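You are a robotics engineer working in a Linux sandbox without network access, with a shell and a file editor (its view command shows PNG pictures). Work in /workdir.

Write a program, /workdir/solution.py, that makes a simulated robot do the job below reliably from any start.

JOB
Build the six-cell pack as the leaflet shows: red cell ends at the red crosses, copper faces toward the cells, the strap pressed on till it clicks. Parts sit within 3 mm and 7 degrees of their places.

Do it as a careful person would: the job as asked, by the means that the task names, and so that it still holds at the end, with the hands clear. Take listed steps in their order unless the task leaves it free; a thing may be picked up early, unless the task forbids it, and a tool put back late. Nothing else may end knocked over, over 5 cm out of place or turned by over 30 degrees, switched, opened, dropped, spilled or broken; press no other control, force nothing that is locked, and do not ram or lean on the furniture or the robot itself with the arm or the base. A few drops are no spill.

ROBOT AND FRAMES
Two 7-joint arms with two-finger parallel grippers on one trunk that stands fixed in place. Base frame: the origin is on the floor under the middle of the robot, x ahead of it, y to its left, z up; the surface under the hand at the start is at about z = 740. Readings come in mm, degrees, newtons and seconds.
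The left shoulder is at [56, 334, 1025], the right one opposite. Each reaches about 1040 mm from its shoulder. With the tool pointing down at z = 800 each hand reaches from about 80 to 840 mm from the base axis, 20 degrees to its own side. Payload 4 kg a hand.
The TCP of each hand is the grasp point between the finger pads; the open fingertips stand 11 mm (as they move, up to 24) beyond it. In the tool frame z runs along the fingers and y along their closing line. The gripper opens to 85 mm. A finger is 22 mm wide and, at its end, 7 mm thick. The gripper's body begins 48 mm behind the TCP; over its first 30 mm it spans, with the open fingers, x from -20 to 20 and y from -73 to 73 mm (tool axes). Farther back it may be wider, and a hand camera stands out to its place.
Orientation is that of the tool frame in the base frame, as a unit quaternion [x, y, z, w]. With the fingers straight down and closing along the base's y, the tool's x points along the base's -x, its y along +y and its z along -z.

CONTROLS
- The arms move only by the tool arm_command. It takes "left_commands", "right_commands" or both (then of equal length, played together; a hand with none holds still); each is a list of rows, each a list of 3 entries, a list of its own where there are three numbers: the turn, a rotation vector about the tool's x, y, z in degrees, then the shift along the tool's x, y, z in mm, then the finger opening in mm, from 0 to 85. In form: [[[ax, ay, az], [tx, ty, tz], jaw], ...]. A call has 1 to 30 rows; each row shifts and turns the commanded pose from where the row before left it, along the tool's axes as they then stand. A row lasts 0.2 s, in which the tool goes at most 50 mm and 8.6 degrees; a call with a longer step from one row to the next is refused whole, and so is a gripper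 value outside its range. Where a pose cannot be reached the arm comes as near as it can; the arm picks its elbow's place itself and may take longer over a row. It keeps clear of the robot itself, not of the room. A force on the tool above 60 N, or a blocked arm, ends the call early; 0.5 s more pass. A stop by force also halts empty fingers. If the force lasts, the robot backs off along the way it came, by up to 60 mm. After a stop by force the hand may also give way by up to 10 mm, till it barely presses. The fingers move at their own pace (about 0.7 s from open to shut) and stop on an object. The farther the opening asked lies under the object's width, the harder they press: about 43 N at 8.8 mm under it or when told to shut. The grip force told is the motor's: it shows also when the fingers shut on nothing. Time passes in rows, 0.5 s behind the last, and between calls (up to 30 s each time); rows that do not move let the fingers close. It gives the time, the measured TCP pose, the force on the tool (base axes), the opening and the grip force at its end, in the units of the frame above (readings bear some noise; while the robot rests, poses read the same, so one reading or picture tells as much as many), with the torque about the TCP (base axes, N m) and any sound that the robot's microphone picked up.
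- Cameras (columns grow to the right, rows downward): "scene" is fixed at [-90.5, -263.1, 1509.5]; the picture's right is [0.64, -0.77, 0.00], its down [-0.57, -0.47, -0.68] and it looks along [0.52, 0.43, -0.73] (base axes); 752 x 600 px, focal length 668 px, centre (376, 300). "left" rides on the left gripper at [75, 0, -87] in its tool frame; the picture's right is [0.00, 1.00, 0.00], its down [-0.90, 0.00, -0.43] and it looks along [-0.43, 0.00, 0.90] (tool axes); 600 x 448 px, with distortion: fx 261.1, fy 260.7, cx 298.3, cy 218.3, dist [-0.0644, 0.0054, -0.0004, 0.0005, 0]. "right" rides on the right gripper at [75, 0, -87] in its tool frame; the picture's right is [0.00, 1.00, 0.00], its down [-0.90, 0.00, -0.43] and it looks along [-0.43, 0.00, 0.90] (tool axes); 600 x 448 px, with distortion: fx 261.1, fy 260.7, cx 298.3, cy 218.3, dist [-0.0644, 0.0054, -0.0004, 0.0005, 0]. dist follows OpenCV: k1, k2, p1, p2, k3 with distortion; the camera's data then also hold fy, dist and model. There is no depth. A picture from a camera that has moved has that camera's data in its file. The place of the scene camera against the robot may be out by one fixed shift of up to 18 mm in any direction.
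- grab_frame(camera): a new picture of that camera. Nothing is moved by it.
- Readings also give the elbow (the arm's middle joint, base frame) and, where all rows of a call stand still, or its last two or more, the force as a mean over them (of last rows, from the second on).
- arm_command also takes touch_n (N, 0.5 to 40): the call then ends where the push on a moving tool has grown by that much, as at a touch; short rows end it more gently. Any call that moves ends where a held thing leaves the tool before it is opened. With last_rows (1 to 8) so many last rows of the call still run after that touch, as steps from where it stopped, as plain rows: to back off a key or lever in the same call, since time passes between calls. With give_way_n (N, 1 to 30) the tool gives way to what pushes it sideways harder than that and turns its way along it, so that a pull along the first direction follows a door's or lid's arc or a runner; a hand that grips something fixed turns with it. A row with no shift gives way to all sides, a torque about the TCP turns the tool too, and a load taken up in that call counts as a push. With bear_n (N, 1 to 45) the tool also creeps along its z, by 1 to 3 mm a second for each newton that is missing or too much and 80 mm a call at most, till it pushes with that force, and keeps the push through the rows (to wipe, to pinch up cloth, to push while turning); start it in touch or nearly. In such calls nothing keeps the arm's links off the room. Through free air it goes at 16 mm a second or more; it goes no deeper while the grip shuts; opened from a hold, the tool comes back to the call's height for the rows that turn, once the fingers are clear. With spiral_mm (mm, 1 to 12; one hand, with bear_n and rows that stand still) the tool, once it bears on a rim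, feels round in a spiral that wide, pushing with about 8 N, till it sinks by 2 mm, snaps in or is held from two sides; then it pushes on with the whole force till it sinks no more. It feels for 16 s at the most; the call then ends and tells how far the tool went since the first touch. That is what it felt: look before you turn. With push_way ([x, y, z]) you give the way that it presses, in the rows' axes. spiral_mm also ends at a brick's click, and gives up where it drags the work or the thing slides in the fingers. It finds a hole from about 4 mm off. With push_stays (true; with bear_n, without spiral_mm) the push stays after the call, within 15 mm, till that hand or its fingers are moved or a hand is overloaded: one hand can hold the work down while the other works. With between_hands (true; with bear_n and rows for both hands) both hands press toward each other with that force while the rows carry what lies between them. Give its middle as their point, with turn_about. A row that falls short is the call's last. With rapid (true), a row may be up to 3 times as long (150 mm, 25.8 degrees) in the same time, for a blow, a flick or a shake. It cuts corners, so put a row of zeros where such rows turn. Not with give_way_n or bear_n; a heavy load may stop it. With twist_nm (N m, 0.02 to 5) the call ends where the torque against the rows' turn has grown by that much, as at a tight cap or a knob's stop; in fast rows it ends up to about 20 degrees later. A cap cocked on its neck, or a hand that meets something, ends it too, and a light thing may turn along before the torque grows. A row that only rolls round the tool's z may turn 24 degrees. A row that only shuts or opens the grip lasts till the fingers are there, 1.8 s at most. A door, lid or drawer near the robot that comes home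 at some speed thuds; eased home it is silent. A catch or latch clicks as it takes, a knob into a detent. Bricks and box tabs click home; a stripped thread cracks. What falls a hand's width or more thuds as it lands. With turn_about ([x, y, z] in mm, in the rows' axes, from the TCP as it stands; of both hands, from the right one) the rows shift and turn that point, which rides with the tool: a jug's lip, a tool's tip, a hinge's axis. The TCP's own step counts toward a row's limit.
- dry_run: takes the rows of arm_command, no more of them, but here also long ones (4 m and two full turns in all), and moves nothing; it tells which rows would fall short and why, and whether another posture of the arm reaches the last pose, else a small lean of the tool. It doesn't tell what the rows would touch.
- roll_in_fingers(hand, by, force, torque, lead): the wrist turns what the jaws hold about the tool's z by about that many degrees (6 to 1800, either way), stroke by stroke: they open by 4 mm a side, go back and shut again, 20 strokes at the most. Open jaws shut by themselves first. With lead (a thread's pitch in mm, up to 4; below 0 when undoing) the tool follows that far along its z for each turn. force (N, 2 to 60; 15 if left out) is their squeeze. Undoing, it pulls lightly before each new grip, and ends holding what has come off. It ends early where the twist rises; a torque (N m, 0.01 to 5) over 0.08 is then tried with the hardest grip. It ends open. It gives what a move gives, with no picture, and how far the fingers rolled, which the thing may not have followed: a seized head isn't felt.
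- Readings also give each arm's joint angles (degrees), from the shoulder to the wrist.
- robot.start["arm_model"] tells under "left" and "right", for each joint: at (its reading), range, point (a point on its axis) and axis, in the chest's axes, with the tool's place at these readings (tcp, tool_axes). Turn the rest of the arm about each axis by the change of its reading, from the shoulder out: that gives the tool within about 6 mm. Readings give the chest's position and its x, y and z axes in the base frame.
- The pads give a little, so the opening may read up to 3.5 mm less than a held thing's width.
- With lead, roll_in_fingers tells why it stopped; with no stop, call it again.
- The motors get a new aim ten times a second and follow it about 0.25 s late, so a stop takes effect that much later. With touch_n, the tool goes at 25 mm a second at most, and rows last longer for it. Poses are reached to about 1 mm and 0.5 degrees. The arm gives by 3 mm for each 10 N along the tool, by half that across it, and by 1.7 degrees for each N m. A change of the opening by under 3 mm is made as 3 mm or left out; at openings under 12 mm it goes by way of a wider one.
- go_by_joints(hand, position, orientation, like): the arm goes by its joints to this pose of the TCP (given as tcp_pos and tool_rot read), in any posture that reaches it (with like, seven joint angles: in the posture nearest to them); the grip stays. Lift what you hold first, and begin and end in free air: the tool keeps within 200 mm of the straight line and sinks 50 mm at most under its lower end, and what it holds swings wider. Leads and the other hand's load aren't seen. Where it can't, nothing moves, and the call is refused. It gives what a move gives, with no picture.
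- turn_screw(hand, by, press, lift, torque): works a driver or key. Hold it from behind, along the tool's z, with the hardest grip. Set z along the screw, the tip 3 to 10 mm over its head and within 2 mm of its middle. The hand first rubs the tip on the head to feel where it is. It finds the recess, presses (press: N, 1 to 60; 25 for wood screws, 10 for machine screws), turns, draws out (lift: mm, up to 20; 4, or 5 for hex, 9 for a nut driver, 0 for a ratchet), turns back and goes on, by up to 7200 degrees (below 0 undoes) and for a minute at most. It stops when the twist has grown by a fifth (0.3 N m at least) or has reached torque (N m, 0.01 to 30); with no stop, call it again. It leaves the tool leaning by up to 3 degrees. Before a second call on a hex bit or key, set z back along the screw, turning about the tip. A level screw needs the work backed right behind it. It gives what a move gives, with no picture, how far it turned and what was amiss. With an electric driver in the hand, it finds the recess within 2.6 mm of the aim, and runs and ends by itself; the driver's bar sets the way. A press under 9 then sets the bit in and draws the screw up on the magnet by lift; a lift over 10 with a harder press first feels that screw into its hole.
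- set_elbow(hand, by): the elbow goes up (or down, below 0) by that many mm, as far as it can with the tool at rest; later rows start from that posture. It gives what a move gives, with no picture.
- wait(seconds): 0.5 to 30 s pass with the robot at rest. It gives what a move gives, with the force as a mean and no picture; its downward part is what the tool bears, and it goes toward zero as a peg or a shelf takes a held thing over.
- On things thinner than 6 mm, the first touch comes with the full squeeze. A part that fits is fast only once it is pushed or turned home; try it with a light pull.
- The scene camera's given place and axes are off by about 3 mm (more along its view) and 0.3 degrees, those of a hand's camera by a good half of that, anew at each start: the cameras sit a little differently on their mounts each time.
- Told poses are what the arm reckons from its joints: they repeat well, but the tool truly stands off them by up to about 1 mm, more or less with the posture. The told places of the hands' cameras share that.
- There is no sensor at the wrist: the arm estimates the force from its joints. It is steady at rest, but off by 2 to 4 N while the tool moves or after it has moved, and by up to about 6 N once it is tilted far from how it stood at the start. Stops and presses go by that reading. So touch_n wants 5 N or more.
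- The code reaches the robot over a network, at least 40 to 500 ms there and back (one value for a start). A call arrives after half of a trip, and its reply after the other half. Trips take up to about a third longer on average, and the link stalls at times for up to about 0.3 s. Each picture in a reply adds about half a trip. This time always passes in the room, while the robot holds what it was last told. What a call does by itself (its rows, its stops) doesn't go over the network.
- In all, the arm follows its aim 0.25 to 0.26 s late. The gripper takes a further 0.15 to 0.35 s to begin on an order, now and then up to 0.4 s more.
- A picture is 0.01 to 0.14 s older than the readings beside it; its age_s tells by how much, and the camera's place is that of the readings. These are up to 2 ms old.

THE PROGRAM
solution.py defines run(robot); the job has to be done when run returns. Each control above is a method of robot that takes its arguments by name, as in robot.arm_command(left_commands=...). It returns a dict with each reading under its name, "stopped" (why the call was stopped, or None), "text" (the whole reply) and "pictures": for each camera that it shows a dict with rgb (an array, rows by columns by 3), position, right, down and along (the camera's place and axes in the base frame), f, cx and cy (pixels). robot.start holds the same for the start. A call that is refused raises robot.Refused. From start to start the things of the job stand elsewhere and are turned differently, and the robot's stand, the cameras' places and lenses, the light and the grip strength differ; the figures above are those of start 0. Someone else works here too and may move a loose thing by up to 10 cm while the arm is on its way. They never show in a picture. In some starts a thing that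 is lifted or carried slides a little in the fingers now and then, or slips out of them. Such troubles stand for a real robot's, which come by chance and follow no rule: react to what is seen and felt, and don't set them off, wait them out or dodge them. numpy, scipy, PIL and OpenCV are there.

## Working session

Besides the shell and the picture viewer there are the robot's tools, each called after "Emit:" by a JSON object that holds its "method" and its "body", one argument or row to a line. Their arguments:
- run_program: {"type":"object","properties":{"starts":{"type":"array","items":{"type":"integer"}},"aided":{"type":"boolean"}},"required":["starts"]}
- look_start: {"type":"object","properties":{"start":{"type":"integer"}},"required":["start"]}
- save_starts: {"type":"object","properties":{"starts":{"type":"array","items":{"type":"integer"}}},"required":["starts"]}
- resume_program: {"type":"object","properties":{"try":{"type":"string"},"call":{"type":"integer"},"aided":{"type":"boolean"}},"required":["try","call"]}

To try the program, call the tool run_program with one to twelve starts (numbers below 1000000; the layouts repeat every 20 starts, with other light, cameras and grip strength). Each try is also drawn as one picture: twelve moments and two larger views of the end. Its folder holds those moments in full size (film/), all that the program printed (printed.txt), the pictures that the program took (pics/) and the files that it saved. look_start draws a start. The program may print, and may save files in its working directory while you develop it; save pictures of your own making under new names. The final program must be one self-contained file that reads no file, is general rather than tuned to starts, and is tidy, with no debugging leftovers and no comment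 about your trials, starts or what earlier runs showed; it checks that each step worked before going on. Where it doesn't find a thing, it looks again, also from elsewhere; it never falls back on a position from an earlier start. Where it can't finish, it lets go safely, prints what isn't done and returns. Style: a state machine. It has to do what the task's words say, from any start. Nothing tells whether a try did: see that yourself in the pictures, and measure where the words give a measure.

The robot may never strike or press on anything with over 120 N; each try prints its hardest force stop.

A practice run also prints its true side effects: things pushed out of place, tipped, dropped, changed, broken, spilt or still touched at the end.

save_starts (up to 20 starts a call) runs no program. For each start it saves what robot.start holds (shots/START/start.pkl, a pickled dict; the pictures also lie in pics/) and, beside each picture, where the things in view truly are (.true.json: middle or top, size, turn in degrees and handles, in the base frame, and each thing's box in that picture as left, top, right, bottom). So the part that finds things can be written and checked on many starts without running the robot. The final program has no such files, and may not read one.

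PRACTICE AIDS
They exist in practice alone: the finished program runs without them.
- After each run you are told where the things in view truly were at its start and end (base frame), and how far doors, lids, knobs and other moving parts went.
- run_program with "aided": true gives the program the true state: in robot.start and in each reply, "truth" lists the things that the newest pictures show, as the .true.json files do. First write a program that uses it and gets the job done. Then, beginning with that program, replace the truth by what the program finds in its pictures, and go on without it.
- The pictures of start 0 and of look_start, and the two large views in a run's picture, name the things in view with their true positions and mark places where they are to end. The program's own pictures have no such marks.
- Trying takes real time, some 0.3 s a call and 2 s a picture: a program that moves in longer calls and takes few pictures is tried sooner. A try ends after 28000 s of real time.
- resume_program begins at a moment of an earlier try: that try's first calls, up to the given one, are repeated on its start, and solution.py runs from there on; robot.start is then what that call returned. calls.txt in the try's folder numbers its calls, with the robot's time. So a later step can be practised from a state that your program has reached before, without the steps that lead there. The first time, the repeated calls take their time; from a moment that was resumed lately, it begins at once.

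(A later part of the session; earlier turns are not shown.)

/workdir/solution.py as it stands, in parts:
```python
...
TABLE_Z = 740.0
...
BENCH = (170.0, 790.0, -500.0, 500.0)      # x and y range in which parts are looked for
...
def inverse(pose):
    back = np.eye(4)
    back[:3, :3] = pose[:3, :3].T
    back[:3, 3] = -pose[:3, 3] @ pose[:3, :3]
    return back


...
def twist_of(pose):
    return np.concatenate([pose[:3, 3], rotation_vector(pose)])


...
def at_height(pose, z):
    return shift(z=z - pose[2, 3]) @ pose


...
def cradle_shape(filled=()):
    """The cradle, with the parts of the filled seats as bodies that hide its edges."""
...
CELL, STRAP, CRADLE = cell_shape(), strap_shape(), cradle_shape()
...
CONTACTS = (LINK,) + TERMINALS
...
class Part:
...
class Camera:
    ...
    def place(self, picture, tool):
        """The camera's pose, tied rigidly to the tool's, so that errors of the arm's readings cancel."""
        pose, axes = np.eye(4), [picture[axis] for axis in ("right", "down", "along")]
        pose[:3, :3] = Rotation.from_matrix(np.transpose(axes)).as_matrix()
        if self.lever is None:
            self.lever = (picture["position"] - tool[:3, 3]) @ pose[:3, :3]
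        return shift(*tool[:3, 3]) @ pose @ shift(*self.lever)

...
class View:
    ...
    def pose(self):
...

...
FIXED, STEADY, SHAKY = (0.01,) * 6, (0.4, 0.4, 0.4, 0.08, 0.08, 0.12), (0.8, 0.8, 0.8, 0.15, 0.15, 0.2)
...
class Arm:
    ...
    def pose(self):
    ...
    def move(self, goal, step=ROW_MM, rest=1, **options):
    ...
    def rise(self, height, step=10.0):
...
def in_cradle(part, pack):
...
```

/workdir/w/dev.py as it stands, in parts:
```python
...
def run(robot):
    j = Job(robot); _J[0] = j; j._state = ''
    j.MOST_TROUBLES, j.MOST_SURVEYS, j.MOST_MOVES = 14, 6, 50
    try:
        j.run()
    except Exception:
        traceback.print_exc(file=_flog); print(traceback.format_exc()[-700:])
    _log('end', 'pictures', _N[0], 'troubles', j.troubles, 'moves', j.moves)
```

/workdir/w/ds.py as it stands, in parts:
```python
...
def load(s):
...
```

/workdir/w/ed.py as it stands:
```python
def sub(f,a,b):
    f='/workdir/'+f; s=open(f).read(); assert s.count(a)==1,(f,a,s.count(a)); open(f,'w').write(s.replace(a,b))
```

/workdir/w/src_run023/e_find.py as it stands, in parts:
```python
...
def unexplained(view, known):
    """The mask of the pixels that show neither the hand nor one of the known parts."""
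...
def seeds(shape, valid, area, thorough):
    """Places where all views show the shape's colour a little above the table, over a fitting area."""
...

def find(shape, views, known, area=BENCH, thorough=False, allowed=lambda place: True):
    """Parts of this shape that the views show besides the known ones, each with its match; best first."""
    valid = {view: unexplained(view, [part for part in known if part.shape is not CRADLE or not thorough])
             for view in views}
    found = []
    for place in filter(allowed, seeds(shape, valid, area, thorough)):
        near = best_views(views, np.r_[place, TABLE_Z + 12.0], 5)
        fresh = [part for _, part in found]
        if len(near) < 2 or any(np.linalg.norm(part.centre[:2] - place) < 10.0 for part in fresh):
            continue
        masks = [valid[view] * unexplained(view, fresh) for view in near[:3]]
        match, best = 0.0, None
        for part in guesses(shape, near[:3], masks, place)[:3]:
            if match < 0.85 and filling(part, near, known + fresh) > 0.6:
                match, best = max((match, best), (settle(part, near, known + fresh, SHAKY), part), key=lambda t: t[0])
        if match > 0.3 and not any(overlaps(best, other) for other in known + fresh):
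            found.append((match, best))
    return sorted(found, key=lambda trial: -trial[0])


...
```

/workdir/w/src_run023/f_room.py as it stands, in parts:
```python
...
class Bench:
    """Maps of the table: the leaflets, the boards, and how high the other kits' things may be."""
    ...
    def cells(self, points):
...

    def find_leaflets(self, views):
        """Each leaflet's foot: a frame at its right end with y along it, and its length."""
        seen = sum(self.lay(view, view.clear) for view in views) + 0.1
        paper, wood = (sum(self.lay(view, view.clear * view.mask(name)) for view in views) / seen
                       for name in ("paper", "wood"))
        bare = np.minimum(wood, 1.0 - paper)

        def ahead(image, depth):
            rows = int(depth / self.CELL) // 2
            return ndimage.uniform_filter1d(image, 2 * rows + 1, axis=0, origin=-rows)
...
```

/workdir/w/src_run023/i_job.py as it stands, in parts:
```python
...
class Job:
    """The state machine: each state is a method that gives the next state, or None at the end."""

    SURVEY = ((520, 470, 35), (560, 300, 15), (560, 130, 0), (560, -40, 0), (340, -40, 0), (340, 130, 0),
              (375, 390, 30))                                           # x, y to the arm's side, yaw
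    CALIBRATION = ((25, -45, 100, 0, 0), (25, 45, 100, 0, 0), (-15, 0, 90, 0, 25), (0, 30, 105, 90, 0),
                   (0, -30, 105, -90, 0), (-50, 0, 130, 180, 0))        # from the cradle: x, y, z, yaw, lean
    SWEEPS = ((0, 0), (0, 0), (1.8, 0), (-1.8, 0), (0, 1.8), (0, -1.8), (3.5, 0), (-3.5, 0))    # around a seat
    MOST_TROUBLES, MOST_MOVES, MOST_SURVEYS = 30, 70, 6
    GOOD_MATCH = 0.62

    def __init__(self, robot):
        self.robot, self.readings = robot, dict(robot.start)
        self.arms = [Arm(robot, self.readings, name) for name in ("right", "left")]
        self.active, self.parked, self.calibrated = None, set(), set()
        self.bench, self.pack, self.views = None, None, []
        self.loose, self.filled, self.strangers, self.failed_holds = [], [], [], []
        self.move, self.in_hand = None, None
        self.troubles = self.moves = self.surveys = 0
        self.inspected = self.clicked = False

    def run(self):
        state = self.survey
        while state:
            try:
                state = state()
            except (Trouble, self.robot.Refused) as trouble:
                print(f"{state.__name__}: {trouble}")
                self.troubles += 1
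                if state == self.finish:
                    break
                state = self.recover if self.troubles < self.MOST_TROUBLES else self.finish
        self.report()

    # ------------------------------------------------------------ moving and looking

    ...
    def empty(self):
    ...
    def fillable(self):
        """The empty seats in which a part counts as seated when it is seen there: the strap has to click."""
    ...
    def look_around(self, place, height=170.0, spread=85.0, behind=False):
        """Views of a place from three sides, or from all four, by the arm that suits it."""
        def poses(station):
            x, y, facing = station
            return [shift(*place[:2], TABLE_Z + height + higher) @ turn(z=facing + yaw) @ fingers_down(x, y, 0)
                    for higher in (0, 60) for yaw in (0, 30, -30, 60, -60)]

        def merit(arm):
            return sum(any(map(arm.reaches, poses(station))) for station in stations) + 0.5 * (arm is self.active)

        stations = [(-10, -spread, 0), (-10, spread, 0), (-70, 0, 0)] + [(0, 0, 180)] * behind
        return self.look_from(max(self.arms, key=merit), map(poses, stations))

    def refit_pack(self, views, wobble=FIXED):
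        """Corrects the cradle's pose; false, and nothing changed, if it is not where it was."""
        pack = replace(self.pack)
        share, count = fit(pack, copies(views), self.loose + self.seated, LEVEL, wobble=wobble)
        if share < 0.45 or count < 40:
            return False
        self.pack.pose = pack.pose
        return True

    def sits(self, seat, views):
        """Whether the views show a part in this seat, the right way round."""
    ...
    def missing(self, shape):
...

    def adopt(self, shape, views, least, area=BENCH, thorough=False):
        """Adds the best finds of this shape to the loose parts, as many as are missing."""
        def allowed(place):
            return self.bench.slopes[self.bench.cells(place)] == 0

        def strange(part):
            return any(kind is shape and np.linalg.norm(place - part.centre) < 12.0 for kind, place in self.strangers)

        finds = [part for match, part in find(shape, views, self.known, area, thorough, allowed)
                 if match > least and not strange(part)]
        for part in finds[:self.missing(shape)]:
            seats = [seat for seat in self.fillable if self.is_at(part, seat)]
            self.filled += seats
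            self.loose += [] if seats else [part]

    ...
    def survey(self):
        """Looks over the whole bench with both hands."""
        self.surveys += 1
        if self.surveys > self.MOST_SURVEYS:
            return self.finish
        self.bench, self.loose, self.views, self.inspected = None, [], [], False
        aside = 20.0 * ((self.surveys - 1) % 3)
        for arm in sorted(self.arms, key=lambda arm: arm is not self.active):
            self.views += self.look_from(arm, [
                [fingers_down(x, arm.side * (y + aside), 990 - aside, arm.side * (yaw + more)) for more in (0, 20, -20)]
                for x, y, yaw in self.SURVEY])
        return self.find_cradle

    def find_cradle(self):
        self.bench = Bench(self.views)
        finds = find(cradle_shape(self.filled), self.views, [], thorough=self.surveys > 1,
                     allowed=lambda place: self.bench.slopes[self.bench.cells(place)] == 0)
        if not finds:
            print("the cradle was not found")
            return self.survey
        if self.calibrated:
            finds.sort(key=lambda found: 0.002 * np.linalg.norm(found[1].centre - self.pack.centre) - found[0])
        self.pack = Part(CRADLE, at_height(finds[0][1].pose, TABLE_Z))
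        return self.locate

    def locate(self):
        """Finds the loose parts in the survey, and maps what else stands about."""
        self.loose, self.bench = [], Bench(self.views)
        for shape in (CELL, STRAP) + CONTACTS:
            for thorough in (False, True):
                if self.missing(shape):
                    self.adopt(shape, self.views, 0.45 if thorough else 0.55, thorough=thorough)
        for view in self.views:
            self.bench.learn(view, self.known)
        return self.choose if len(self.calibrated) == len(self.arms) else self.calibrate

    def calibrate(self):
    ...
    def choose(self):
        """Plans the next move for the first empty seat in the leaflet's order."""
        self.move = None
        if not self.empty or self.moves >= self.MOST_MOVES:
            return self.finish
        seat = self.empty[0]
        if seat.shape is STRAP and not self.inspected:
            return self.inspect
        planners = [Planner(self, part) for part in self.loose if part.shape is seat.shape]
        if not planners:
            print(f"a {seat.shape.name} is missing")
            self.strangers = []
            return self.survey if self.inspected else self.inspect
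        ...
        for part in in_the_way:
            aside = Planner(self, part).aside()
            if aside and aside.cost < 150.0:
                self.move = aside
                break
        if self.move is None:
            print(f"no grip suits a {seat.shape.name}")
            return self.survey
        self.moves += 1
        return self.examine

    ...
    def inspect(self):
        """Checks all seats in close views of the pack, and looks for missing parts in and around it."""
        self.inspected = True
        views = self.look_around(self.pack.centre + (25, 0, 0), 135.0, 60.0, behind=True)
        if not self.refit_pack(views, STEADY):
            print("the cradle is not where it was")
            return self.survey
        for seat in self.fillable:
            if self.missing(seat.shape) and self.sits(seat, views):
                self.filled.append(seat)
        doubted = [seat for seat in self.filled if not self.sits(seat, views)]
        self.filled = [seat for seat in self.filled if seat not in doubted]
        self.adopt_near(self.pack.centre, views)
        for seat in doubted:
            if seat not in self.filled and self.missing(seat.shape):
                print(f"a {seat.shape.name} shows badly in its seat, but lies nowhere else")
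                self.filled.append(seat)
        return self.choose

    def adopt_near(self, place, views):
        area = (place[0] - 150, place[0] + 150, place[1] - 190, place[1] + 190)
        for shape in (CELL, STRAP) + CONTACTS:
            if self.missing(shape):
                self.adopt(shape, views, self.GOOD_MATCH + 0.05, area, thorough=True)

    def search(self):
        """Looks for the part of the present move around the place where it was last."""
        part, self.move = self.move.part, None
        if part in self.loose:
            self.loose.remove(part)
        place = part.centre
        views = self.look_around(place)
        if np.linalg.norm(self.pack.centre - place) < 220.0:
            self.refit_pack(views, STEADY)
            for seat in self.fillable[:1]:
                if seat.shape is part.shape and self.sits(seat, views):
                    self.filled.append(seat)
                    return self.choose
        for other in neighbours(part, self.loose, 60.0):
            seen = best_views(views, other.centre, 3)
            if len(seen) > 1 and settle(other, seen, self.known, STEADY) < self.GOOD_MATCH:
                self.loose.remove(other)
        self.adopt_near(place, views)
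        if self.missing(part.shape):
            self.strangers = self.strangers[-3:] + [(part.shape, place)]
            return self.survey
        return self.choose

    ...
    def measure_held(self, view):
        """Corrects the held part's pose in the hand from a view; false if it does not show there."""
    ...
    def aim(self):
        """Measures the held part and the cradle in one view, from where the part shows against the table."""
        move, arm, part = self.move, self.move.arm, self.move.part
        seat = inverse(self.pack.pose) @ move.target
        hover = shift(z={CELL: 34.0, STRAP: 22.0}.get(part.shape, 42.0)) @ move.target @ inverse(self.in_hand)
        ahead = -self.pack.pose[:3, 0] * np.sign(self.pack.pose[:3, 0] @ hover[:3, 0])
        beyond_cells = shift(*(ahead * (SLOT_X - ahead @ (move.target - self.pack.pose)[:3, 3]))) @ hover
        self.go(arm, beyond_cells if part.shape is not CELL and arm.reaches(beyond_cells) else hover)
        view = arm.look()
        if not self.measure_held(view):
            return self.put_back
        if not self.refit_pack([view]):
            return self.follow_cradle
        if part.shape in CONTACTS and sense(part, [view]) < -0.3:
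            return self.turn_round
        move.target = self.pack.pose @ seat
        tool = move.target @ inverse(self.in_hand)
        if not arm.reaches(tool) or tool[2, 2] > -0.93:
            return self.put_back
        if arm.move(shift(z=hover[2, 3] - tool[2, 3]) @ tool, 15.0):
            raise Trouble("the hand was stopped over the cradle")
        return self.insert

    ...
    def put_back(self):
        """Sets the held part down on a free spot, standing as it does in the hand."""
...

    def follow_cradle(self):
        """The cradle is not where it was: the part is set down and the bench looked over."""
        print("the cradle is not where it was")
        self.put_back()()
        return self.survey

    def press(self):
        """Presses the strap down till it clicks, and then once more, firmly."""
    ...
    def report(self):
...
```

```bash
cd /workdir; n=$(grep -n "INJECT examine 10" runs/025_start133/log.txt | cut -d: -f1); sed -n "$n,$((n+75))p" runs/025_start133/log.txt | grep -v "view\|route room" | cut -c1-190
```

```text
[ 875.8] INJECT examine 10 [ -4. -55.  -4.]
[ 875.8] STATE examine
[ 889.5]     truth l link 332 -186 758 y150 t0;
[ 893.2]     truth l link 332 -186 758 y150 t0;
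[ 893.2]     settle link 0.99 sense 0.64 at [ 331.6 -185.6  759.7] d [0.6 0.4 1.7] [-0.5 -0.2  0.4] tilt 0.5
[ 893.2] STATE grasp
[ 899.6]     feel off [-0.3  0.4 -0.4] Fz -1 w 35.2
[ 903.7] STATE aim
[ 915.3]     truth cradle 512 -10 759 y-90 t0; l link 537 -93 800 y-94 t0;
[ 915.3]     held link True first 0.90 18 best 0.90 of 1 at [535.2 -93.5 801. ] dtool [0.2 0.2 4.3] [-0. -0. -0.]
[ 915.3]     fit cradle 1 0.33 179 at [510.8 -57.8 759.1] d [3.1 7.2 0. ] [-0.  -0.   4.3]
[ 915.3] STATE follow_cradle
[ 915.3] STATE put_back
[ 917.5] STATE set_down
[ 921.6]   TROUBLE set_down the left hand fell short
[ 921.6]   TROUBLE follow_cradle the left hand fell short
[ 921.6] STATE recover
[ 923.4]     stopped: touch [] w 19.9 F [-0.2, -0.9, -1.0]
[ 926.0]     feel off [-0.2 -0.3 93.3] Fz -0 w 19.9
[ 933.4] STATE search
[ 938.6]     truth cradle 512 7 759 y-90 t0;
[ 942.6]     truth
[ 946.2]     truth cradle 512 7 759 y-90 t0;
[ 946.2]     fit cradle 3 0.23 235 at [511.4 -67.2 759.1] d [ 3.8 -2.2  0. ] [-0.  -0.   4.7]
[ 946.2]     sits 10 False 0.00 0 fill 9.00 sense 9.00 off [ 0.  0.  0.  0.  0. -0.]
[ 946.2]     find link [('0.72', [483, 33, 766]), ('0.39', [541, 59, 764])]
[ 946.2] STATE choose
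[ 946.2]   move link [483.04  33.36 765.82] tilt 1 left grip 1 cost 1 seat 10
[ 946.2] STATE examine
[ 953.5]     truth cradle 512 7 759 y-90 t0; l link 484 34 763 y-90 t0;
[ 957.1]     truth cradle 512 7 759 y-90 t0; l link 484 34 763 y-90 t0;
[ 957.1]     settle link 0.71 sense 0.47 at [483.   33.4 766.5] d [0.  0.  0.7] [-0.7 -3.   1.5] tilt 3.1
[ 957.1] STATE grasp
[ 963.6]     feel off [-0.3 -0.1 -0.4] Fz -1 w 34.8
[ 968.0] STATE aim
[ 972.9]     truth cradle 512 7 759 y-90 t0; l link 536 -93 802 y-95 t0;
[ 972.9]     held link True first 0.91 20 best 0.91 of 1 at [535.1 -93.9 802.7] dtool [0.2 0.  2.9] [-0. -0.  0.]
[ 972.9]     fit cradle 1 0.30 150 at [510.6 -66.  759.1] d [ 3. -1. -0.] [-0.  -0.   4.6]
[ 972.9] STATE follow_cradle
[ 972.9] STATE put_back
[ 975.1] STATE set_down
[ 980.5]     truth cradle 512 19 759 y-90 t0; l link 512 96 792 y-1 t3;
[ 980.5]     held link True first 0.52 29 best 0.68 of 16 at [510.8  95.3 791. ] dtool [0.2 0.2 1.9] [-0.   0.2  0. ]
[ 982.9]     stopped: touch [] w 19.9 F [-0.6, -1.2, 0.8]
[ 985.9]     feel off [ 0.4 -0.2 29.8] Fz -0 w 19.9
[ 991.7] STATE survey
[1051.8] STATE find_cradle
[1051.8]     find cradle [('0.74', [512, 23, 760])]
[1051.8] STATE locate
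[1051.8]     find strap [('1.00', [263, 4, 750])]
[1051.8]     find link []
[1051.8]     find link [('0.32', [504, 101, 771])]
```

```bash
cd /workdir && n=$(grep -n "INJECT insert 5" runs/025_start137/log.txt | cut -d: -f1); sed -n "$n,$((n+40))p" runs/025_start137/log.txt | grep -v "route room" | cut -c1-170; echo; grep -h "fit cradle" runs/024_*/log.txt | awk '{for(i=1;i<=NF;i++) if($i=="cradle"){print $(i+1), $(i+2)}}' | python -c "
import sys,numpy as np
a=np.loadtxt(sys.stdin)
for k in sorted(set(a[:,0])): v=a[a[:,0]==k,1]; print(k,len(v),np.percentile(v,[0,2,10,50,90]))"
```

```text
[ 359.7] INJECT insert 5 [  8. -68.   6.]
[ 361.5] STATE insert
[ 365.8]     feel off [ 0.4  0.  -0.8] Fz 0 w 43.7
[ 365.8] STATE release
[ 370.7] STATE verify
[ 372.9]   view 50 right [ 570. -194.  830.] yaw -89 q 11 43 73
[ 372.9]     truth cradle 562 -60 759 y-90 t0; n cell 570 -195 751 y-89 t11;
[ 372.9]     fit cradle 1 0.32 61 at [ 561.5 -130.5  758.8] d [-7.6 -3.1 -0. ] [ 0.  -0.  -0.1]
[ 372.9] STATE search
[ 384.6]   view 51 right [ 603. -272.  910.] yaw 30 q 19 39 -144
[ 384.6]     truth
[ 398.4]   view 52 right [ 560. -109.  910.] yaw -0 q 13 40 146
[ 398.4]     truth cradle 562 -60 759 y-90 t0;
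[ 401.2]   view 53 right [ 499. -194.  910.] yaw -0 q 2 30 151
[ 401.2]     truth
[ 401.2]     fit cradle 3 0.15 458 at [ 561.7 -128.4  758.8] d [-7.3 -0.9  0. ] [ 0.   0.  -0.2]
[ 401.2]     sits 5 True 0.84 62 fill 0.95 sense 1.01 off [-1.1  0.5 -1.7  0.   0.2  1.5]
[ 401.2] STATE choose
[ 401.2]   move link [377.4   71.28 759.42] tilt 0 right grip 1 cost 13 seat 6
[ 401.2] STATE examine
[ 408.1]   view 54 right [451.  74. 876.] yaw -105 q 49 43 33
[ 408.1]     truth l link 379 71 758 y165 t0;
[ 410.8]   view 55 right [374.  58. 850.] yaw -105 q 54 38 28
[ 410.8]     truth l link 379 71 758 y165 t0;
[ 410.8]     settle link 1.00 sense 0.65 at [377.8  72.4 758.2] d [ 0.4  1.1 -1.2] [ 0.6 -0.2  0.4] tilt 0.5
[ 410.8] STATE grasp
[ 416.3]     feel off [-0.4  0.4 -0. ] Fz 0 w 35.1
[ 420.1] STATE aim
[ 424.7]   view 56 right [ 541. -127.  837.] yaw -180 q 38 42 -6
[ 424.7]     truth cradle 562 -60 759 y-90 t0; l link 539 -128 805 y90 t0;
[ 424.7]     held link True first 0.95 53 best 0.95 of 1 at [ 539.5 -127.   805.3] dtool [-0.2  0.1  0.2] [0.  0.1 0. ]
[ 424.7]     fit cradle 1 0.08 35 at [ 568.6 -125.9  758.8] d [-0.5  1.5  0. ] [ 0.  0. -0.]
[ 424.7] STATE follow_cradle
[ 424.7] STATE put_back
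[ 426.4] STATE set_down
[ 432.9]   view 57 right [370. 118. 824.] yaw -270 q 68 46 -130
[ 432.9]     truth l link 371 120 793 y0 t0;
[ 432.9]     held link True first 0.95 53 best 0.95 of 1 at [370.  120.2 792.8] dtool [-0.1  0.1  0. ] [-0.  0.  0.]
[ 434.4]     stopped: touch [] w 20.0 F [0.0, 1.4, -0.4]
[ 438.4]     feel off [-0.1  0.2  6.1] Fz -0 w 20.0
[ 443.3] STATE survey

1.0 225 [0.55   0.7948 0.88   0.96   0.98  ]
3.0 5 [0.65   0.6516 0.658  0.68   0.834 ]
4.0 8 [0.77   0.7728 0.784  0.845  0.868 ]
5.0 1 [0.95 0.95 0.95 0.95 0.95]
6.0 15 [0.93   0.9356 0.954  0.97   0.98  ]
```

```bash
cd /workdir && python - <<'E'
import glob,re,pickle,numpy as np,cv2
for f in sorted(glob.glob('runs/0[12]*/log.txt')):
    if '/025' in f: continue
    p=np.array([[int(a),int(b)] for a,b in re.findall(r'truth cradle (-?\d+) (-?\d+)',open(f).read())])
    if len(p) and np.ptp(p,axis=0).max()>8: print(f,np.ptp(p,axis=0))
ims=[]
for r in (139,144):
    vs=[pickle.load(open(f,'rb')) for f in sorted(glob.glob(f'runs/025_start{r}/v*.pkl'))]
    v=[v for v in vs if v['state']=='inspect'][-1]
    im=cv2.imdecode(v['pic']['rgb'],1)[60:330,130:470,::-1]; ims.append(cv2.resize(im,None,fx=1.8,fy=1.8,interpolation=cv2.INTER_CUBIC))
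cv2.imwrite('m.png',np.hstack(ims))
E
tail -60 runs/025_start137/log.txt | grep "cradle [0-9] \|find cradle\|STATE" | tail -22 | cut -c1-150
```

```text
runs/013_start0/log.txt [12  3]
runs/013_start6/log.txt [10  7]
runs/014_start29/log.txt [12  4]
runs/022_start66/log.txt [9 3]
[1305.3] STATE aim
[1309.9]     fit cradle 1 0.85 22 at [567.7 -61.2 759. ] d [0.1 0.6 0. ] [-0.   0.   0.1]
[1309.9] STATE follow_cradle
[1309.9] STATE put_back
[1311.6] STATE set_down
[1326.0] STATE survey
[1376.4] STATE find_cradle
[1376.4]     find cradle [('0.74', [567, -62, 762])]
[1376.4] STATE locate
[1376.4] STATE choose
[1376.4] STATE examine
[1394.3] STATE grasp
[1403.7] STATE aim
[1408.3]     fit cradle 1 0.88 23 at [567.9 -61.  759.1] d [0.4 0.7 0.1] [-0.  0. -0.]
[1408.3] STATE follow_cradle
[1408.3] STATE put_back
[1410.0] STATE set_down
[1425.4] STATE survey
[1425.4] STATE finish
```

View /workdir/m.png

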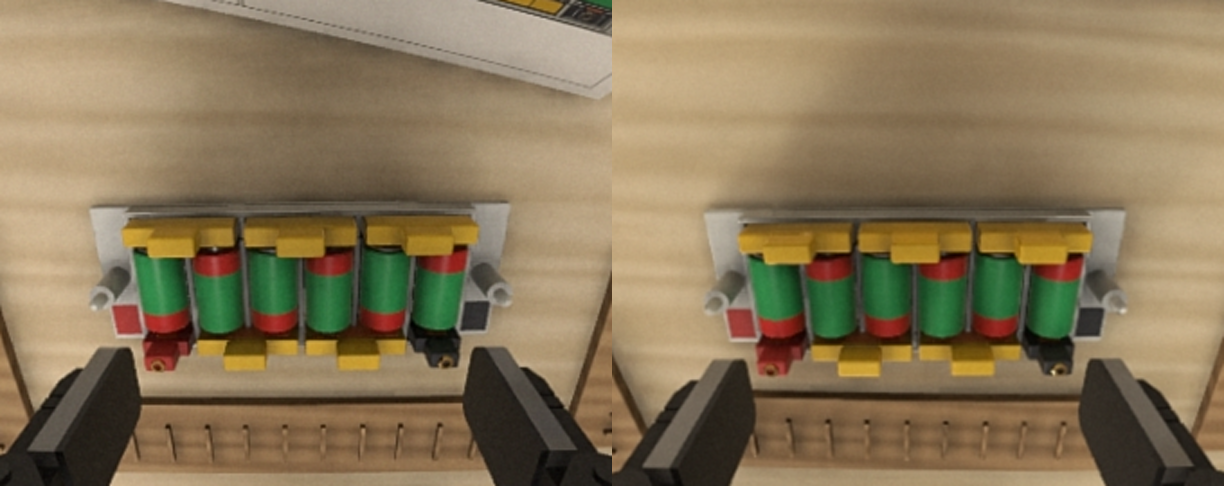

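```bash
cd /workdir && grep -h "fit cradle 1 " runs/02[24]_*/log.txt | awk '{for(i=1;i<=NF;i++) if($i=="cradle"){print $(i+2), $(i+3)}}' | python -c "
import sys,numpy as np
a=np.loadtxt(sys.stdin); print(len(a),np.sort(a[:,1])[:25], np.sort(a[:,0])[:12])"
cd w && python - <<'E'
from ed import sub
f='src/i_job.py'
sub(f,'''    MOST_TROUBLES, MOST_MOVES, MOST_SURVEYS = 30, 70, 6
''','''    MOST_STEPS, MOST_TROUBLES, MOST_SURVEYS = 600, 30, 6
''')
sub(f,'''        self.troubles = self.moves = self.surveys = 0
''','''        self.steps = self.troubles = self.surveys = 0
''')
sub(f,'''        while state:
            try:
                state = state()
            except (Trouble, self.robot.Refused) as trouble:
                print(f"{state.__name__}: {trouble}")
                self.troubles += 1
                if state == self.finish:
                    break
                state = self.recover if self.troubles < self.MOST_TROUBLES else self.finish
        self.report()
''','''        while state:
            self.steps += 1
            if self.steps > self.MOST_STEPS or self.troubles > self.MOST_TROUBLES:
                state = self.finish
            try:
                state = state()
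            except (Trouble, self.robot.Refused) as trouble:
                print(f"{state.__name__}: {trouble}")
                self.troubles += 1
                state = None if state == self.finish else self.recover
        self.report()
''')
sub(f,'''        if not self.empty or self.moves >= self.MOST_MOVES:
''','''        if not self.empty:
''')
sub(f,'''        self.moves += 1
''','')
sub(f,'''        """Views of a place from three sides, or from all four, by the arm that suits it."""
''','''        """Views of a place from three sides, or from all four, by the arm that suits it or that holds a part."""
''')
sub(f,'''            return sum(any(map(arm.reaches, poses(station))) for station in stations) + 0.5 * (arm is self.active)
''','''            reached = sum(any(map(arm.reaches, poses(station))) for station in stations)
            return bool(arm.held_width), reached, arm is self.active
''')
sub(f,'''    def adopt(self, shape, views, least, area=BENCH, thorough=False):
        """Adds the best finds of this shape to the loose parts, as many as are missing."""
        def allowed(place):
            return self.bench.slopes[self.bench.cells(place)] == 0

        def strange(part):''','''    def adopt(self, shape, views, least, area=BENCH, thorough=False):
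        """Adds the best finds of this shape to the loose parts, as many as are missing."""
        def strange(part):''')
sub(f,'''find(shape, views, self.known, area, thorough, allowed)
''','''find(shape, views, self.known, self.bench, area, thorough)
''')
sub(f,'''        self.bench = Bench(self.views)
        finds = find(cradle_shape(self.filled), self.views, [], thorough=self.surveys > 1,
                     allowed=lambda place: self.bench.slopes[self.bench.cells(place)] == 0)
        if not finds:
            print("the cradle was not found")
            return self.survey
        if self.calibrated:
            finds.sort(key=lambda found: 0.002 * np.linalg.norm(found[1].centre - self.pack.centre) - found[0])
        self.pack = Part(CRADLE, at_height(finds[0][1].pose, TABLE_Z))
        return self.locate
''','''        self.bench = Bench(self.views)
        return self.locate if self.find_pack(self.views, BENCH, thorough=self.surveys > 1) else self.survey

    def follow_cradle(self):
        """Looks for the cradle, which is not where it was, from higher up; a held part stays in the hand."""
        print("the cradle is not where it was")
        arm, before = self.active, replace(self.pack)
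        if arm.pose[2, 3] < TABLE_Z + 130.0:
            arm.rise(50.0)
        views = self.look_around(before.centre, 210.0)
        for view in views if arm.held_width else ():
            view.clear = unexplained(view, [Part(self.move.part.shape, view.tool @ self.in_hand)])
        found = self.find_pack(views, area_around(before.centre, 170.0, 240.0), thorough=True)
        if not found or np.abs(twist_of(inverse(before.pose) @ self.pack.pose)).max() < 1.5:
            if arm.held_width:
                self.put_back()()
            return self.survey
        if not arm.held_width:
            return self.inspect
        self.move.target = self.pack.pose @ inverse(before.pose) @ self.move.target
        return self.aim
''')
sub(f,'''    def refit_pack(self, views, wobble=FIXED):
''','''    def find_pack(self, views, area, thorough):
        """Takes the cradle's pose from the best find, nearness to its last place counted; false if there is none."""
        finds = find(cradle_shape(self.filled), views, [], self.bench, area, thorough)
        if not finds:
            print("the cradle was not found")
            return False
        if self.calibrated:
            finds.sort(key=lambda found: 0.002 * np.linalg.norm(found[1].centre - self.pack.centre) - found[0])
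        self.pack = Part(CRADLE, at_height(finds[0][1].pose, TABLE_Z))
        return True

    def refit_pack(self, views, wobble=FIXED):
''')
sub(f,'''        if share < 0.45 or count < 40:
''','''        if share < 0.45 or share * count < 16:
''')
sub(f,'''        if not self.refit_pack(views, STEADY):
            print("the cradle is not where it was")
            return self.survey
        for seat in self.fillable:''','''        if not self.refit_pack(views, STEADY):
            return self.follow_cradle
        self.inspected = True
        for seat in self.fillable:''')
sub(f,'''        self.inspected = True
        views = self.look_around(self.pack.centre + (25''','''        views = self.look_around(self.pack.centre + (25''')
sub(f,'''        area = (place[0] - 150, place[0] + 150, place[1] - 190, place[1] + 190)
        for shape in (CELL, STRAP) + CONTACTS:
            if self.missing(shape):
                self.adopt(shape, views, self.GOOD_MATCH + 0.05, area, thorough=True)
''','''        for shape in (CELL, STRAP) + CONTACTS:
            if self.missing(shape):
                self.adopt(shape, views, self.GOOD_MATCH + 0.05, area_around(place, 150.0, 190.0), thorough=True)
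''')
sub(f,'''        if np.linalg.norm(self.pack.centre - place) < 220.0:
            self.refit_pack(views, STEADY)
            for seat in self.fillable[:1]:
                if seat.shape is part.shape and self.sits(seat, views):
                    self.filled.append(seat)
                    return self.choose
''','''        if np.linalg.norm(self.pack.centre - place) < 220.0 and self.refit_pack(views, STEADY):
            for seat in self.fillable[:1]:
                if seat.shape is part.shape and self.sits(seat, views):
                    self.filled.append(seat)
                    return self.choose
        elif in_cradle(part, self.pack):
            return self.follow_cradle
''')
sub(f,'''        if not self.measure_held(view):
            return self.put_back
        if not self.refit_pack([view]):
            return self.follow_cradle
''','''        measured = self.measure_held(view)
        if not self.refit_pack([view]):
            return self.follow_cradle
        if not measured:
            return self.put_back
''')
sub(f,'''    def follow_cradle(self):
        """The cradle is not where it was: the part is set down and the bench looked over."""
        print("the cradle is not where it was")
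        self.put_back()()
        return self.survey

''','')
f='src/e_find.py'
sub(f,'''def find(shape, views, known, area=BENCH, thorough=False, allowed=lambda place: True):
''','''def area_around(place, depth, width):
    return place[0] - depth, place[0] + depth, place[1] - width, place[1] + width


def find(shape, views, known, bench, area, thorough):
''')
sub(f,'''    for place in filter(allowed, seeds(shape, valid, area, thorough)):
''','''    for place in itertools.filterfalse(bench.on_leaflet, seeds(shape, valid, area, thorough)):
''')
sub('src/f_room.py','''    def find_leaflets(self, views):
''','''    def on_leaflet(self, place):
        return self.slopes[self.cells(place)] > 0

    def find_leaflets(self, views):
''')
E
cd .. && sed -i "s/j.MOST_TROUBLES, j.MOST_SURVEYS, j.MOST_MOVES = 14, 6, 50/j.MOST_TROUBLES, j.MOST_STEPS = 14, 330/; s/'moves', j.moves/'steps', j.steps/" w/dev.py && bash build.sh && python w/lint.py; grep -n "put_back()()" -B8 -A4 solution.py
```

```text
438 [ 79.  86. 110. 113. 114. 114. 114. 114. 116. 116. 116. 116. 116. 116.
 116. 116. 117. 118. 118. 118. 119. 119. 119. 119. 119.] [0.55 0.57 0.59 0.6  0.62 0.66 0.71 0.74 0.76 0.76 0.77 0.77]
undefined {}
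attr? {}
unused []
long [] lines 2003
1629-        if arm.pose[2, 3] < TABLE_Z + 130.0:
1630-            arm.rise(50.0)
1631-        views = self.look_around(before.centre, 210.0)
1632-        for view in views if arm.held_width else ():
1633-            view.clear = unexplained(view, [Part(self.move.part.shape, view.tool @ self.in_hand)])
1634-        found = self.find_pack(views, area_around(before.centre, 170.0, 240.0), thorough=True)
1635-        if not found or np.abs(twist_of(inverse(before.pose) @ self.pack.pose)).max() < 1.5:
1636-            if arm.held_width:
1637:                self.put_back()()
1638-            return self.survey
1639-        if not arm.held_width:
1640-            return self.inspect
1641-        self.move.target = self.pack.pose @ inverse(before.pose) @ self.move.target
```

```bash
cd /workdir/w && python - <<'E'
from ed import sub
f='src/i_job.py'
sub(f,'share < 0.45 or share * count < 16','share < 0.45 or count < 20')
sub(f,'''            if arm.held_width:
                self.put_back()()
            return self.survey
''','''            self.surveyed = False
            return self.put_back if arm.held_width else self.survey
''')
sub(f,'''        self.inspected = self.clicked = False
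''','''        self.surveyed = self.inspected = self.clicked = False
''')
sub(f,'''        self.bench, self.loose, self.views, self.inspected = None, [], [], False
''','''        self.bench, self.loose, self.views = None, [], []
        self.surveyed, self.inspected = True, False
''')
sub(f,'''            return self.finish
        seat = self.empty[0]
''','''            return self.finish
        if not self.surveyed:
            return self.survey
        seat = self.empty[0]
''')
E
cd .. && bash build.sh && python w/lint.py; bash build.sh w/dev.py w/x4.py; python -c "import solution"
```

```text
undefined {}
attr? {}
unused []
long [] lines 2005
```

Emit:
{"method": "run_program", "body": {
  "starts": [133,137,139,144,145,151],
  "aided": true
}}

```text
start 133: the program ran to its end; ended at 1246 s after 794 calls; force stops 0; side effects: none; picture: runs/026_start133/film.png
truly, at the start (base frame, mm): green cell middle [397.0, 99.0, 759.0], turned -92.0 degrees; green cell middle [395.0, 53.0, 759.0], turned -92.0 degrees; green cell middle [393.0, 7.0, 759.0], turned -92.0 degrees; green cell middle [391.0, -39.0, 759.0], turned -92.0 degrees; green cell middle [389.0, -85.0, 759.0], turned -92.0 degrees; green cell middle [387.0, -127.0, 759.0], turned -92.0 degrees; cell link middle [465.0, 134.0, 758.0], turned 152.0 degrees; cell link middle [327.0, 192.0, 758.0], turned 68.0 degrees; cell link middle [623.0, 235.0, 758.0], turned 166.0 degrees; cell link middle [543.0, 128.0, 747.0], turned 132.0 degrees; cell link middle [329.0, -243.0, 758.0], turned -122.0 degrees; red terminal middle [537.0, -296.0, 759.0], turned -148.0 degrees; black terminal middle [264.0, -168.0, 759.0], turned 95.0 degrees; cell strap middle [263.0, 5.0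, 749.0], turned -97.0 degrees; aerial tube middle [486.0, 289.0, 797.0], turned -90.0 degrees; tall blue damper stay middle [550.0, 291.0, 774.0], turned -90.0 degrees
truly, at the end (base frame, mm): green cell middle [513.0, 4.0, 756.0], turned 91.0 degrees; green cell middle [513.0, 57.0, 756.0], turned 91.0 degrees; green cell middle [513.0, 31.0, 756.0], turned -89.0 degrees; green cell middle [514.0, -23.0, 756.0], turned -89.0 degrees; green cell middle [515.0, -76.0, 756.0], turned -90.0 degrees; green cell middle [515.0, -50.0, 756.0], turned 91.0 degrees; cell link middle [541.0, -9.0, 763.0], turned 91.0 degrees; cell link middle [542.0, -63.0, 763.0], turned 91.0 degrees; cell link middle [541.0, 44.0, 763.0], turned 91.0 degrees; cell link middle [487.0, -36.0, 763.0], turned -89.0 degrees; cell link middle [486.0, 17.0, 763.0], turned -89.0 degrees; red terminal middle [485.0, 57.0, 764.0], turned -89.0 degrees; black terminal middle [487.0, -76.0, 764.0], turned -89.0 degrees; cell strap middle [514.0, -9.0, 778.0], turned -89.0 degrees; white lamp lens middle [428.0, -546.0, 746.0], turned -90.0 degrees; white lamp lens middle [358.0, -551.0, 746.0], turned -90.0 degrees
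1 of 14: cell seated
2 of 14: cell seated
3 of 14: cell seated
4 of 14: cell seated
INJECT examine 4 [-2. 23. -1.]
the cradle is not where it was
the cell is not seen well in the hand
5 of 14: cell seated
6 of 14: cell seated
7 of 14: link seated
8 of 14: link seated
9 of 14: link seated
10 of 14: link seated
set_down: the part left the fingers
INJECT examine 10 [ -4. -55.  -4.]
the cradle is not where it was
11 of 14: link seated
12 of 14: black terminal seated
13 of 14: red terminal seated
14 of 14: strap seated
the pack is built
[1246.0 c100] end pictures 117 troubles 1 steps 142

start 137: the program ran to its end; ended at 994 s after 730 calls; force stops 0; side effects: none; picture: runs/026_start137/film.png
truly, at the start (base frame, mm): green cell middle [459.0, 55.0, 759.0], turned -92.0 degrees; green cell middle [457.0, 9.0, 759.0], turned -92.0 degrees; green cell middle [456.0, -37.0, 759.0], turned -92.0 degrees; green cell middle [454.0, -83.0, 759.0], turned -92.0 degrees; green cell middle [452.0, -129.0, 759.0], turned -92.0 degrees; green cell middle [451.0, -171.0, 759.0], turned -92.0 degrees; cell link middle [311.0, -42.0, 758.0], turned 86.0 degrees; cell link middle [295.0, 113.0, 758.0], turned 114.0 degrees; cell link middle [379.0, 71.0, 758.0], turned 165.0 degrees; cell link middle [635.0, 75.0, 758.0], turned 73.0 degrees; cell link middle [651.0, -312.0, 746.0], turned -79.0 degrees; red terminal middle [516.0, 77.0, 759.0], turned -98.0 degrees; black terminal middle [639.0, -101.0, 759.0], turned -3.0 degrees; cell strap middle [379.0, -100.0, 749.0], turned -89.0 degrees; aerial tube middle [536.0, 239.0, 797.0], turned -90.0 degrees; body post middle [488.0, 239.0, 778.0], turned -90.0 degrees
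truly, at the end (base frame, mm): green cell middle [567.0, -126.0, 756.0], turned -90.0 degrees; green cell middle [566.0, 7.0, 756.0], turned 90.0 degrees; green cell middle [567.0, -19.0, 756.0], turned -90.0 degrees; green cell middle [567.0, -46.0, 756.0], turned 91.0 degrees; green cell middle [567.0, -73.0, 756.0], turned -89.0 degrees; green cell middle [567.0, -100.0, 756.0], turned 91.0 degrees; cell link middle [595.0, -59.0, 763.0], turned 90.0 degrees; cell link middle [595.0, -113.0, 763.0], turned 90.0 degrees; cell link middle [594.0, -6.0, 763.0], turned 91.0 degrees; cell link middle [539.0, -33.0, 763.0], turned -90.0 degrees; cell link middle [540.0, -86.0, 763.0], turned -90.0 degrees; red terminal middle [539.0, 8.0, 764.0], turned -90.0 degrees; black terminal middle [540.0, -126.0, 764.0], turned -90.0 degrees; cell strap middle [567.0, -59.0, 778.0], turned 90.0 degrees; yellow lamp lens middle [408.0, -529.0, 746.0], turned -90.0 degrees; white lamp lens middle [408.0, -601.0, 746.0], turned -90.0 degrees
1 of 14: cell seated
2 of 14: cell seated
3 of 14: cell seated
4 of 14: cell seated
5 of 14: cell seated
INJECT insert 5 [  8. -68.   6.]
the cell is not seen in its seat
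the cradle is not where it was
6 of 14: cell seated
7 of 14: link seated
8 of 14: link seated
9 of 14: link seated
INJECT insert 9 [  1. -41.   1.]
the cradle is not where it was
10 of 14: link seated
11 of 14: link seated
12 of 14: black terminal seated
13 of 14: red terminal seated
14 of 14: strap seated
the pack is built
[ 994.2 c83] end pictures 109 troubles 0 steps 130

start 139: the program ran to its end; ended at 906 s after 670 calls; force stops 0; side effects: none; picture: runs/026_start139/film.png
truly, at the start (base frame, mm): green cell middle [455.0, 53.0, 759.0], turned -90.0 degrees; green cell middle [455.0, 7.0, 759.0], turned -90.0 degrees; green cell middle [455.0, -39.0, 759.0], turned -90.0 degrees; green cell middle [455.0, -85.0, 759.0], turned -90.0 degrees; green cell middle [455.0, -131.0, 759.0], turned -90.0 degrees; green cell middle [455.0, -173.0, 759.0], turned -90.0 degrees; cell link middle [317.0, 69.0, 758.0], turned -107.0 degrees; cell link middle [406.0, 148.0, 746.0], turned -57.0 degrees; cell link middle [360.0, 218.0, 758.0], turned 177.0 degrees; cell link middle [532.0, 76.0, 758.0], turned -35.0 degrees; cell link middle [361.0, -309.0, 758.0], turned -77.0 degrees; red terminal middle [673.0, -302.0, 759.0], turned -159.0 degrees; black terminal middle [310.0, -110.0, 759.0], turned 88.0 degrees; cell strap middle [379.0, -46.0, 749.0], turned 96.0 degrees; terminal board middle [512.0, -255.0, 746.0], turned -90.0 degrees; body post middle [488.0, 239.0, 778.0], turned -90.0 degrees
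truly, at the end (base frame, mm): green cell middle [565.0, -73.0, 756.0], turned -90.0 degrees; green cell middle [565.0, 7.0, 756.0], turned 90.0 degrees; green cell middle [565.0, -46.0, 756.0], turned 90.0 degrees; green cell middle [565.0, -19.0, 756.0], turned -91.0 degrees; green cell middle [565.0, -101.0, 756.0], turned 90.0 degrees; green cell middle [564.0, -126.0, 756.0], turned -90.0 degrees; cell link middle [593.0, -60.0, 763.0], turned 90.0 degrees; cell link middle [537.0, -86.0, 763.0], turned -90.0 degrees; cell link middle [592.0, -114.0, 763.0], turned 89.0 degrees; cell link middle [593.0, -6.0, 763.0], turned 90.0 degrees; red terminal middle [538.0, 7.0, 764.0], turned -90.0 degrees; cell strap middle [565.0, -60.0, 778.0], turned -90.0 degrees; yellow lamp lens middle [408.0, -529.0, 746.0], turned -90.0 degrees; white lamp lens middle [408.0, -601.0, 746.0], turned -90.0 degrees; white lamp lens middle [478.0, -596.0, 746.0], turned -90.0 degrees; yellow lamp lens middle [478.0, -524.0, 746.0], turned -90.0 degrees
1 of 14: cell seated
2 of 14: cell seated
INJECT examine 2 [-11.  19.  -7.]
the cell is not seen well in the hand
the cradle is not where it was
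3 of 14: cell seated
4 of 14: cell seated
5 of 14: cell seated
6 of 14: cell seated
7 of 14: link seated
8 of 14: link seated
9 of 14: link seated
10 of 14: link seated
INJECT examine 10 [-8. 23.  2.]
the cradle is not where it was
11 of 14: link seated
12 of 14: black terminal seated
13 of 14: red terminal seated
14 of 14: strap seated
the pack is built
[ 905.9 c88] end pictures 104 troubles 0 steps 124

start 144: the program ran to its end; ended at 899 s after 618 calls; force stops 0; side effects: none; picture: runs/026_start144/film.png
truly, at the start (base frame, mm): green cell middle [412.0, 156.0, 759.0], turned -91.0 degrees; green cell middle [411.0, 110.0, 759.0], turned -91.0 degrees; green cell middle [411.0, 64.0, 759.0], turned -91.0 degrees; green cell middle [410.0, 18.0, 759.0], turned -91.0 degrees; green cell middle [409.0, -28.0, 759.0], turned -91.0 degrees; green cell middle [408.0, -70.0, 759.0], turned -91.0 degrees; cell link middle [327.0, 264.0, 766.0], turned -144.0 degrees; cell link middle [424.0, 272.0, 766.0], turned 176.0 degrees; cell link middle [488.0, 167.0, 758.0], turned 175.0 degrees; cell link middle [555.0, 244.0, 758.0], turned -20.0 degrees; cell link middle [519.0, -239.0, 758.0], turned 165.0 degrees; red terminal middle [375.0, -236.0, 759.0], turned 45.0 degrees; black terminal middle [282.0, -137.0, 759.0], turned 175.0 degrees; cell strap middle [290.0, 31.0, 749.0], turned -102.0 degrees; short red damper stay middle [550.0, 397.0, 767.0], turned -90.0 degrees; terminal board middle [462.0, -155.0, 746.0], turned -90.0 degrees
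truly, at the end (base frame, mm): green cell middle [514.0, -28.0, 756.0], turned -90.0 degrees; green cell middle [516.0, 106.0, 756.0], turned 89.0 degrees; green cell middle [515.0, 79.0, 756.0], turned -90.0 degrees; green cell middle [515.0, 52.0, 756.0], turned 89.0 degrees; green cell middle [515.0, 25.0, 756.0], turned -90.0 degrees; green cell middle [514.0, -2.0, 756.0], turned 90.0 degrees; cell link middle [487.0, 12.0, 763.0], turned -91.0 degrees; cell link middle [488.0, 65.0, 763.0], turned -90.0 degrees; cell link middle [542.0, -16.0, 763.0], turned 90.0 degrees; cell link middle [543.0, 92.0, 763.0], turned 90.0 degrees; cell link middle [543.0, 39.0, 763.0], turned 90.0 degrees; red terminal middle [488.0, 106.0, 764.0], turned -90.0 degrees; black terminal middle [487.0, -28.0, 764.0], turned -91.0 degrees; cell strap middle [515.0, 39.0, 778.0], turned -90.0 degrees; white lamp lens middle [428.0, -496.0, 746.0], turned -90.0 degrees; white lamp lens middle [358.0, -501.0, 746.0], turned -90.0 degrees
1 of 14: cell seated
2 of 14: cell seated
3 of 14: cell seated
4 of 14: cell seated
INJECT insert 4 [-13.  59.   3.]
the cell is not seen well in the hand
the cradle is not where it was
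5 of 14: cell seated
6 of 14: cell seated
7 of 14: link seated
8 of 14: link seated
9 of 14: link seated
10 of 14: link seated
11 of 14: link seated
12 of 14: black terminal seated
INJECT examine 12 [ -7. -25.   6.]
the cradle is not where it was
13 of 14: red terminal seated
14 of 14: strap seated
the pack is built
[ 899.0 c70] end pictures 95 troubles 0 steps 114

start 145: the program ran to its end; ended at 2131 s after 1475 calls; force stops 0; side effects: none; picture: runs/026_start145/film.png
truly, at the start (base frame, mm): green cell middle [528.0, 216.0, 759.0], turned -92.0 degrees; green cell middle [526.0, 170.0, 759.0], turned -92.0 degrees; green cell middle [525.0, 124.0, 759.0], turned -92.0 degrees; green cell middle [524.0, 78.0, 759.0], turned -92.0 degrees; green cell middle [523.0, 32.0, 759.0], turned -92.0 degrees; green cell middle [521.0, -10.0, 759.0], turned -92.0 degrees; cell link middle [359.0, 218.0, 758.0], turned -71.0 degrees; cell link middle [461.0, 277.0, 762.0], turned 175.0 degrees; cell link middle [660.0, 226.0, 758.0], turned 175.0 degrees; cell link middle [431.0, 175.0, 758.0], turned 115.0 degrees; cell link middle [528.0, -109.0, 766.0], turned 147.0 degrees; red terminal middle [653.0, -79.0, 759.0], turned -33.0 degrees; black terminal middle [675.0, 74.0, 759.0], turned 90.0 degrees; cell strap middle [381.0, 28.0, 749.0], turned 78.0 degrees; body post middle [538.0, 449.0, 778.0], turned -90.0 degrees; body post middle [538.0, 389.0, 778.0], turned -90.0 degrees
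truly, at the end (base frame, mm): green cell middle [622.0, 126.0, 756.0], turned -86.0 degrees; green cell middle [620.0, 152.0, 756.0], turned 94.0 degrees; green cell middle [630.0, 19.0, 756.0], turned -86.0 degrees; green cell middle [624.0, 99.0, 756.0], turned 93.0 degrees; green cell middle [625.0, 72.0, 756.0], turned -87.0 degrees; green cell middle [627.0, 45.0, 756.0], turned 94.0 degrees; cell link middle [595.0, 110.0, 763.0], turned -86.0 degrees; cell link middle [605.0, 8.0, 773.0], turned -81.0 degrees; cell link middle [648.0, 141.0, 763.0], turned 94.0 degrees; cell link middle [652.0, 88.0, 763.0], turned 94.0 degrees; cell link middle [599.0, 57.0, 763.0], turned -86.0 degrees; red terminal middle [653.0, -79.0, 759.0], turned -33.0 degrees; black terminal middle [586.0, 17.0, 759.0], turned -90.0 degrees; cell strap middle [381.0, 28.0, 749.0], turned 78.0 degrees; pack strap middle [438.0, 603.0, 749.0], turned -90.0 degrees; steering servo middle [418.0, 463.0, 762.0], turned -90.0 degrees
INJECT insert 0 [ -7. -27.  -0.]
the cell is not seen in its seat
the cradle is not where it was
grasp: the fingers came down on something
1 of 14: cell seated
2 of 14: cell seated
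aim: the part left the fingers
3 of 14: cell seated
grasp: the part left the fingers
4 of 14: cell seated
5 of 14: cell seated
6 of 14: cell seated
7 of 14: link seated
8 of 14: link seated
9 of 14: link seated
10 of 14: link seated
INJECT examine 10 [-16. -46.  -0.]
the cradle is not where it was
follow_cradle: the part left the fingers
set_down: the part left the fingers
aim: the part left the fingers
grasp: the fingers missed the link
grasp: the fingers missed the link
grasp: the fingers missed the link
the cradle is not where it was
11 of 14: link seated
grasp: the fingers missed the black terminal
the black terminal is not seen in its seat
a black terminal is not where it was
a black terminal is missing
a link shows badly in its seat, but lies nowhere else
a black terminal is missing
grasp: the fingers came down on something
a black terminal is not where it was
a black terminal is missing
a link shows badly in its seat, but lies nowhere else
a black terminal is missing
not done: black terminal, red terminal, strap
[2130.4 c270] end pictures 254 troubles 11 steps 213

start 151: the program ran to its end; ended at 3322 s after 2309 calls; force stops 0; side effects: none; picture: runs/026_start151/film.png
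truly, at the start (base frame, mm): green cell middle [393.0, 56.0, 759.0], turned -84.0 degrees; green cell middle [398.0, 11.0, 759.0], turned -84.0 degrees; green cell middle [403.0, -35.0, 759.0], turned -84.0 degrees; green cell middle [408.0, -81.0, 759.0], turned -84.0 degrees; green cell middle [413.0, -126.0, 759.0], turned -84.0 degrees; green cell middle [418.0, -168.0, 759.0], turned -84.0 degrees; cell link middle [377.0, 110.0, 764.0], turned -24.0 degrees; cell link middle [439.0, 151.0, 766.0], turned 9.0 degrees; cell link middle [323.0, 140.0, 758.0], turned -64.0 degrees; cell link middle [661.0, 202.0, 758.0], turned 91.0 degrees; cell link middle [544.0, -352.0, 758.0], turned -107.0 degrees; red terminal middle [305.0, -302.0, 759.0], turned -8.0 degrees; black terminal middle [278.0, 23.0, 759.0], turned 49.0 degrees; cell strap middle [308.0, -132.0, 749.0], turned -96.0 degrees; leaflet middle [688.0, -73.0, 873.0], turned -87.0 degrees; aerial tube middle [486.0, 239.0, 797.0], turned -90.0 degrees
truly, at the end (base frame, mm): green cell middle [547.0, -130.0, 756.0], turned -81.0 degrees; green cell middle [543.0, -104.0, 756.0], turned 99.0 degrees; green cell middle [556.0, -183.0, 756.0], turned -81.0 degrees; green cell middle [551.0, -157.0, 756.0], turned 99.0 degrees; green cell middle [560.0, -210.0, 756.0], turned 100.0 degrees; green cell middle [564.0, -236.0, 756.0], turned -81.0 degrees; cell link middle [522.0, -148.0, 763.0], turned -81.0 degrees; cell link middle [572.0, -113.0, 763.0], turned 99.0 degrees; cell link middle [590.0, -218.0, 763.0], turned 99.0 degrees; cell link middle [530.0, -201.0, 763.0], turned -81.0 degrees; cell link middle [581.0, -166.0, 763.0], turned 99.0 degrees; red terminal middle [515.0, -109.0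, 764.0], turned -81.0 degrees; black terminal middle [537.0, -241.0, 764.0], turned -81.0 degrees; cell strap middle [295.0, -231.0, 749.0], turned -28.0 degrees; white lamp lens middle [428.0, -596.0, 746.0], turned -90.0 degrees; yellow lamp lens middle [428.0, -524.0, 746.0], turned -90.0 degrees
1 of 14: cell seated
2 of 14: cell seated
INJECT insert 2 [ -8. -38.   0.]
the cradle is not where it was
3 of 14: cell seated
4 of 14: cell seated
5 of 14: cell seated
6 of 14: cell seated
7 of 14: link seated
8 of 14: link seated
9 of 14: link seated
10 of 14: link seated
11 of 14: link seated
a black terminal is missing
a black terminal is missing
a black terminal is missing
a black terminal is missing
12 of 14: black terminal seated
13 of 14: red terminal seated
INJECT insert 13 [ 5. 17.  6.]
the strap did not click
set_down: the left hand fell short
the cradle is not where it was
the cradle is not where it was
the cradle was not found
not done: strap
[3321.6 c169] end pictures 252 troubles 1 steps 331
```

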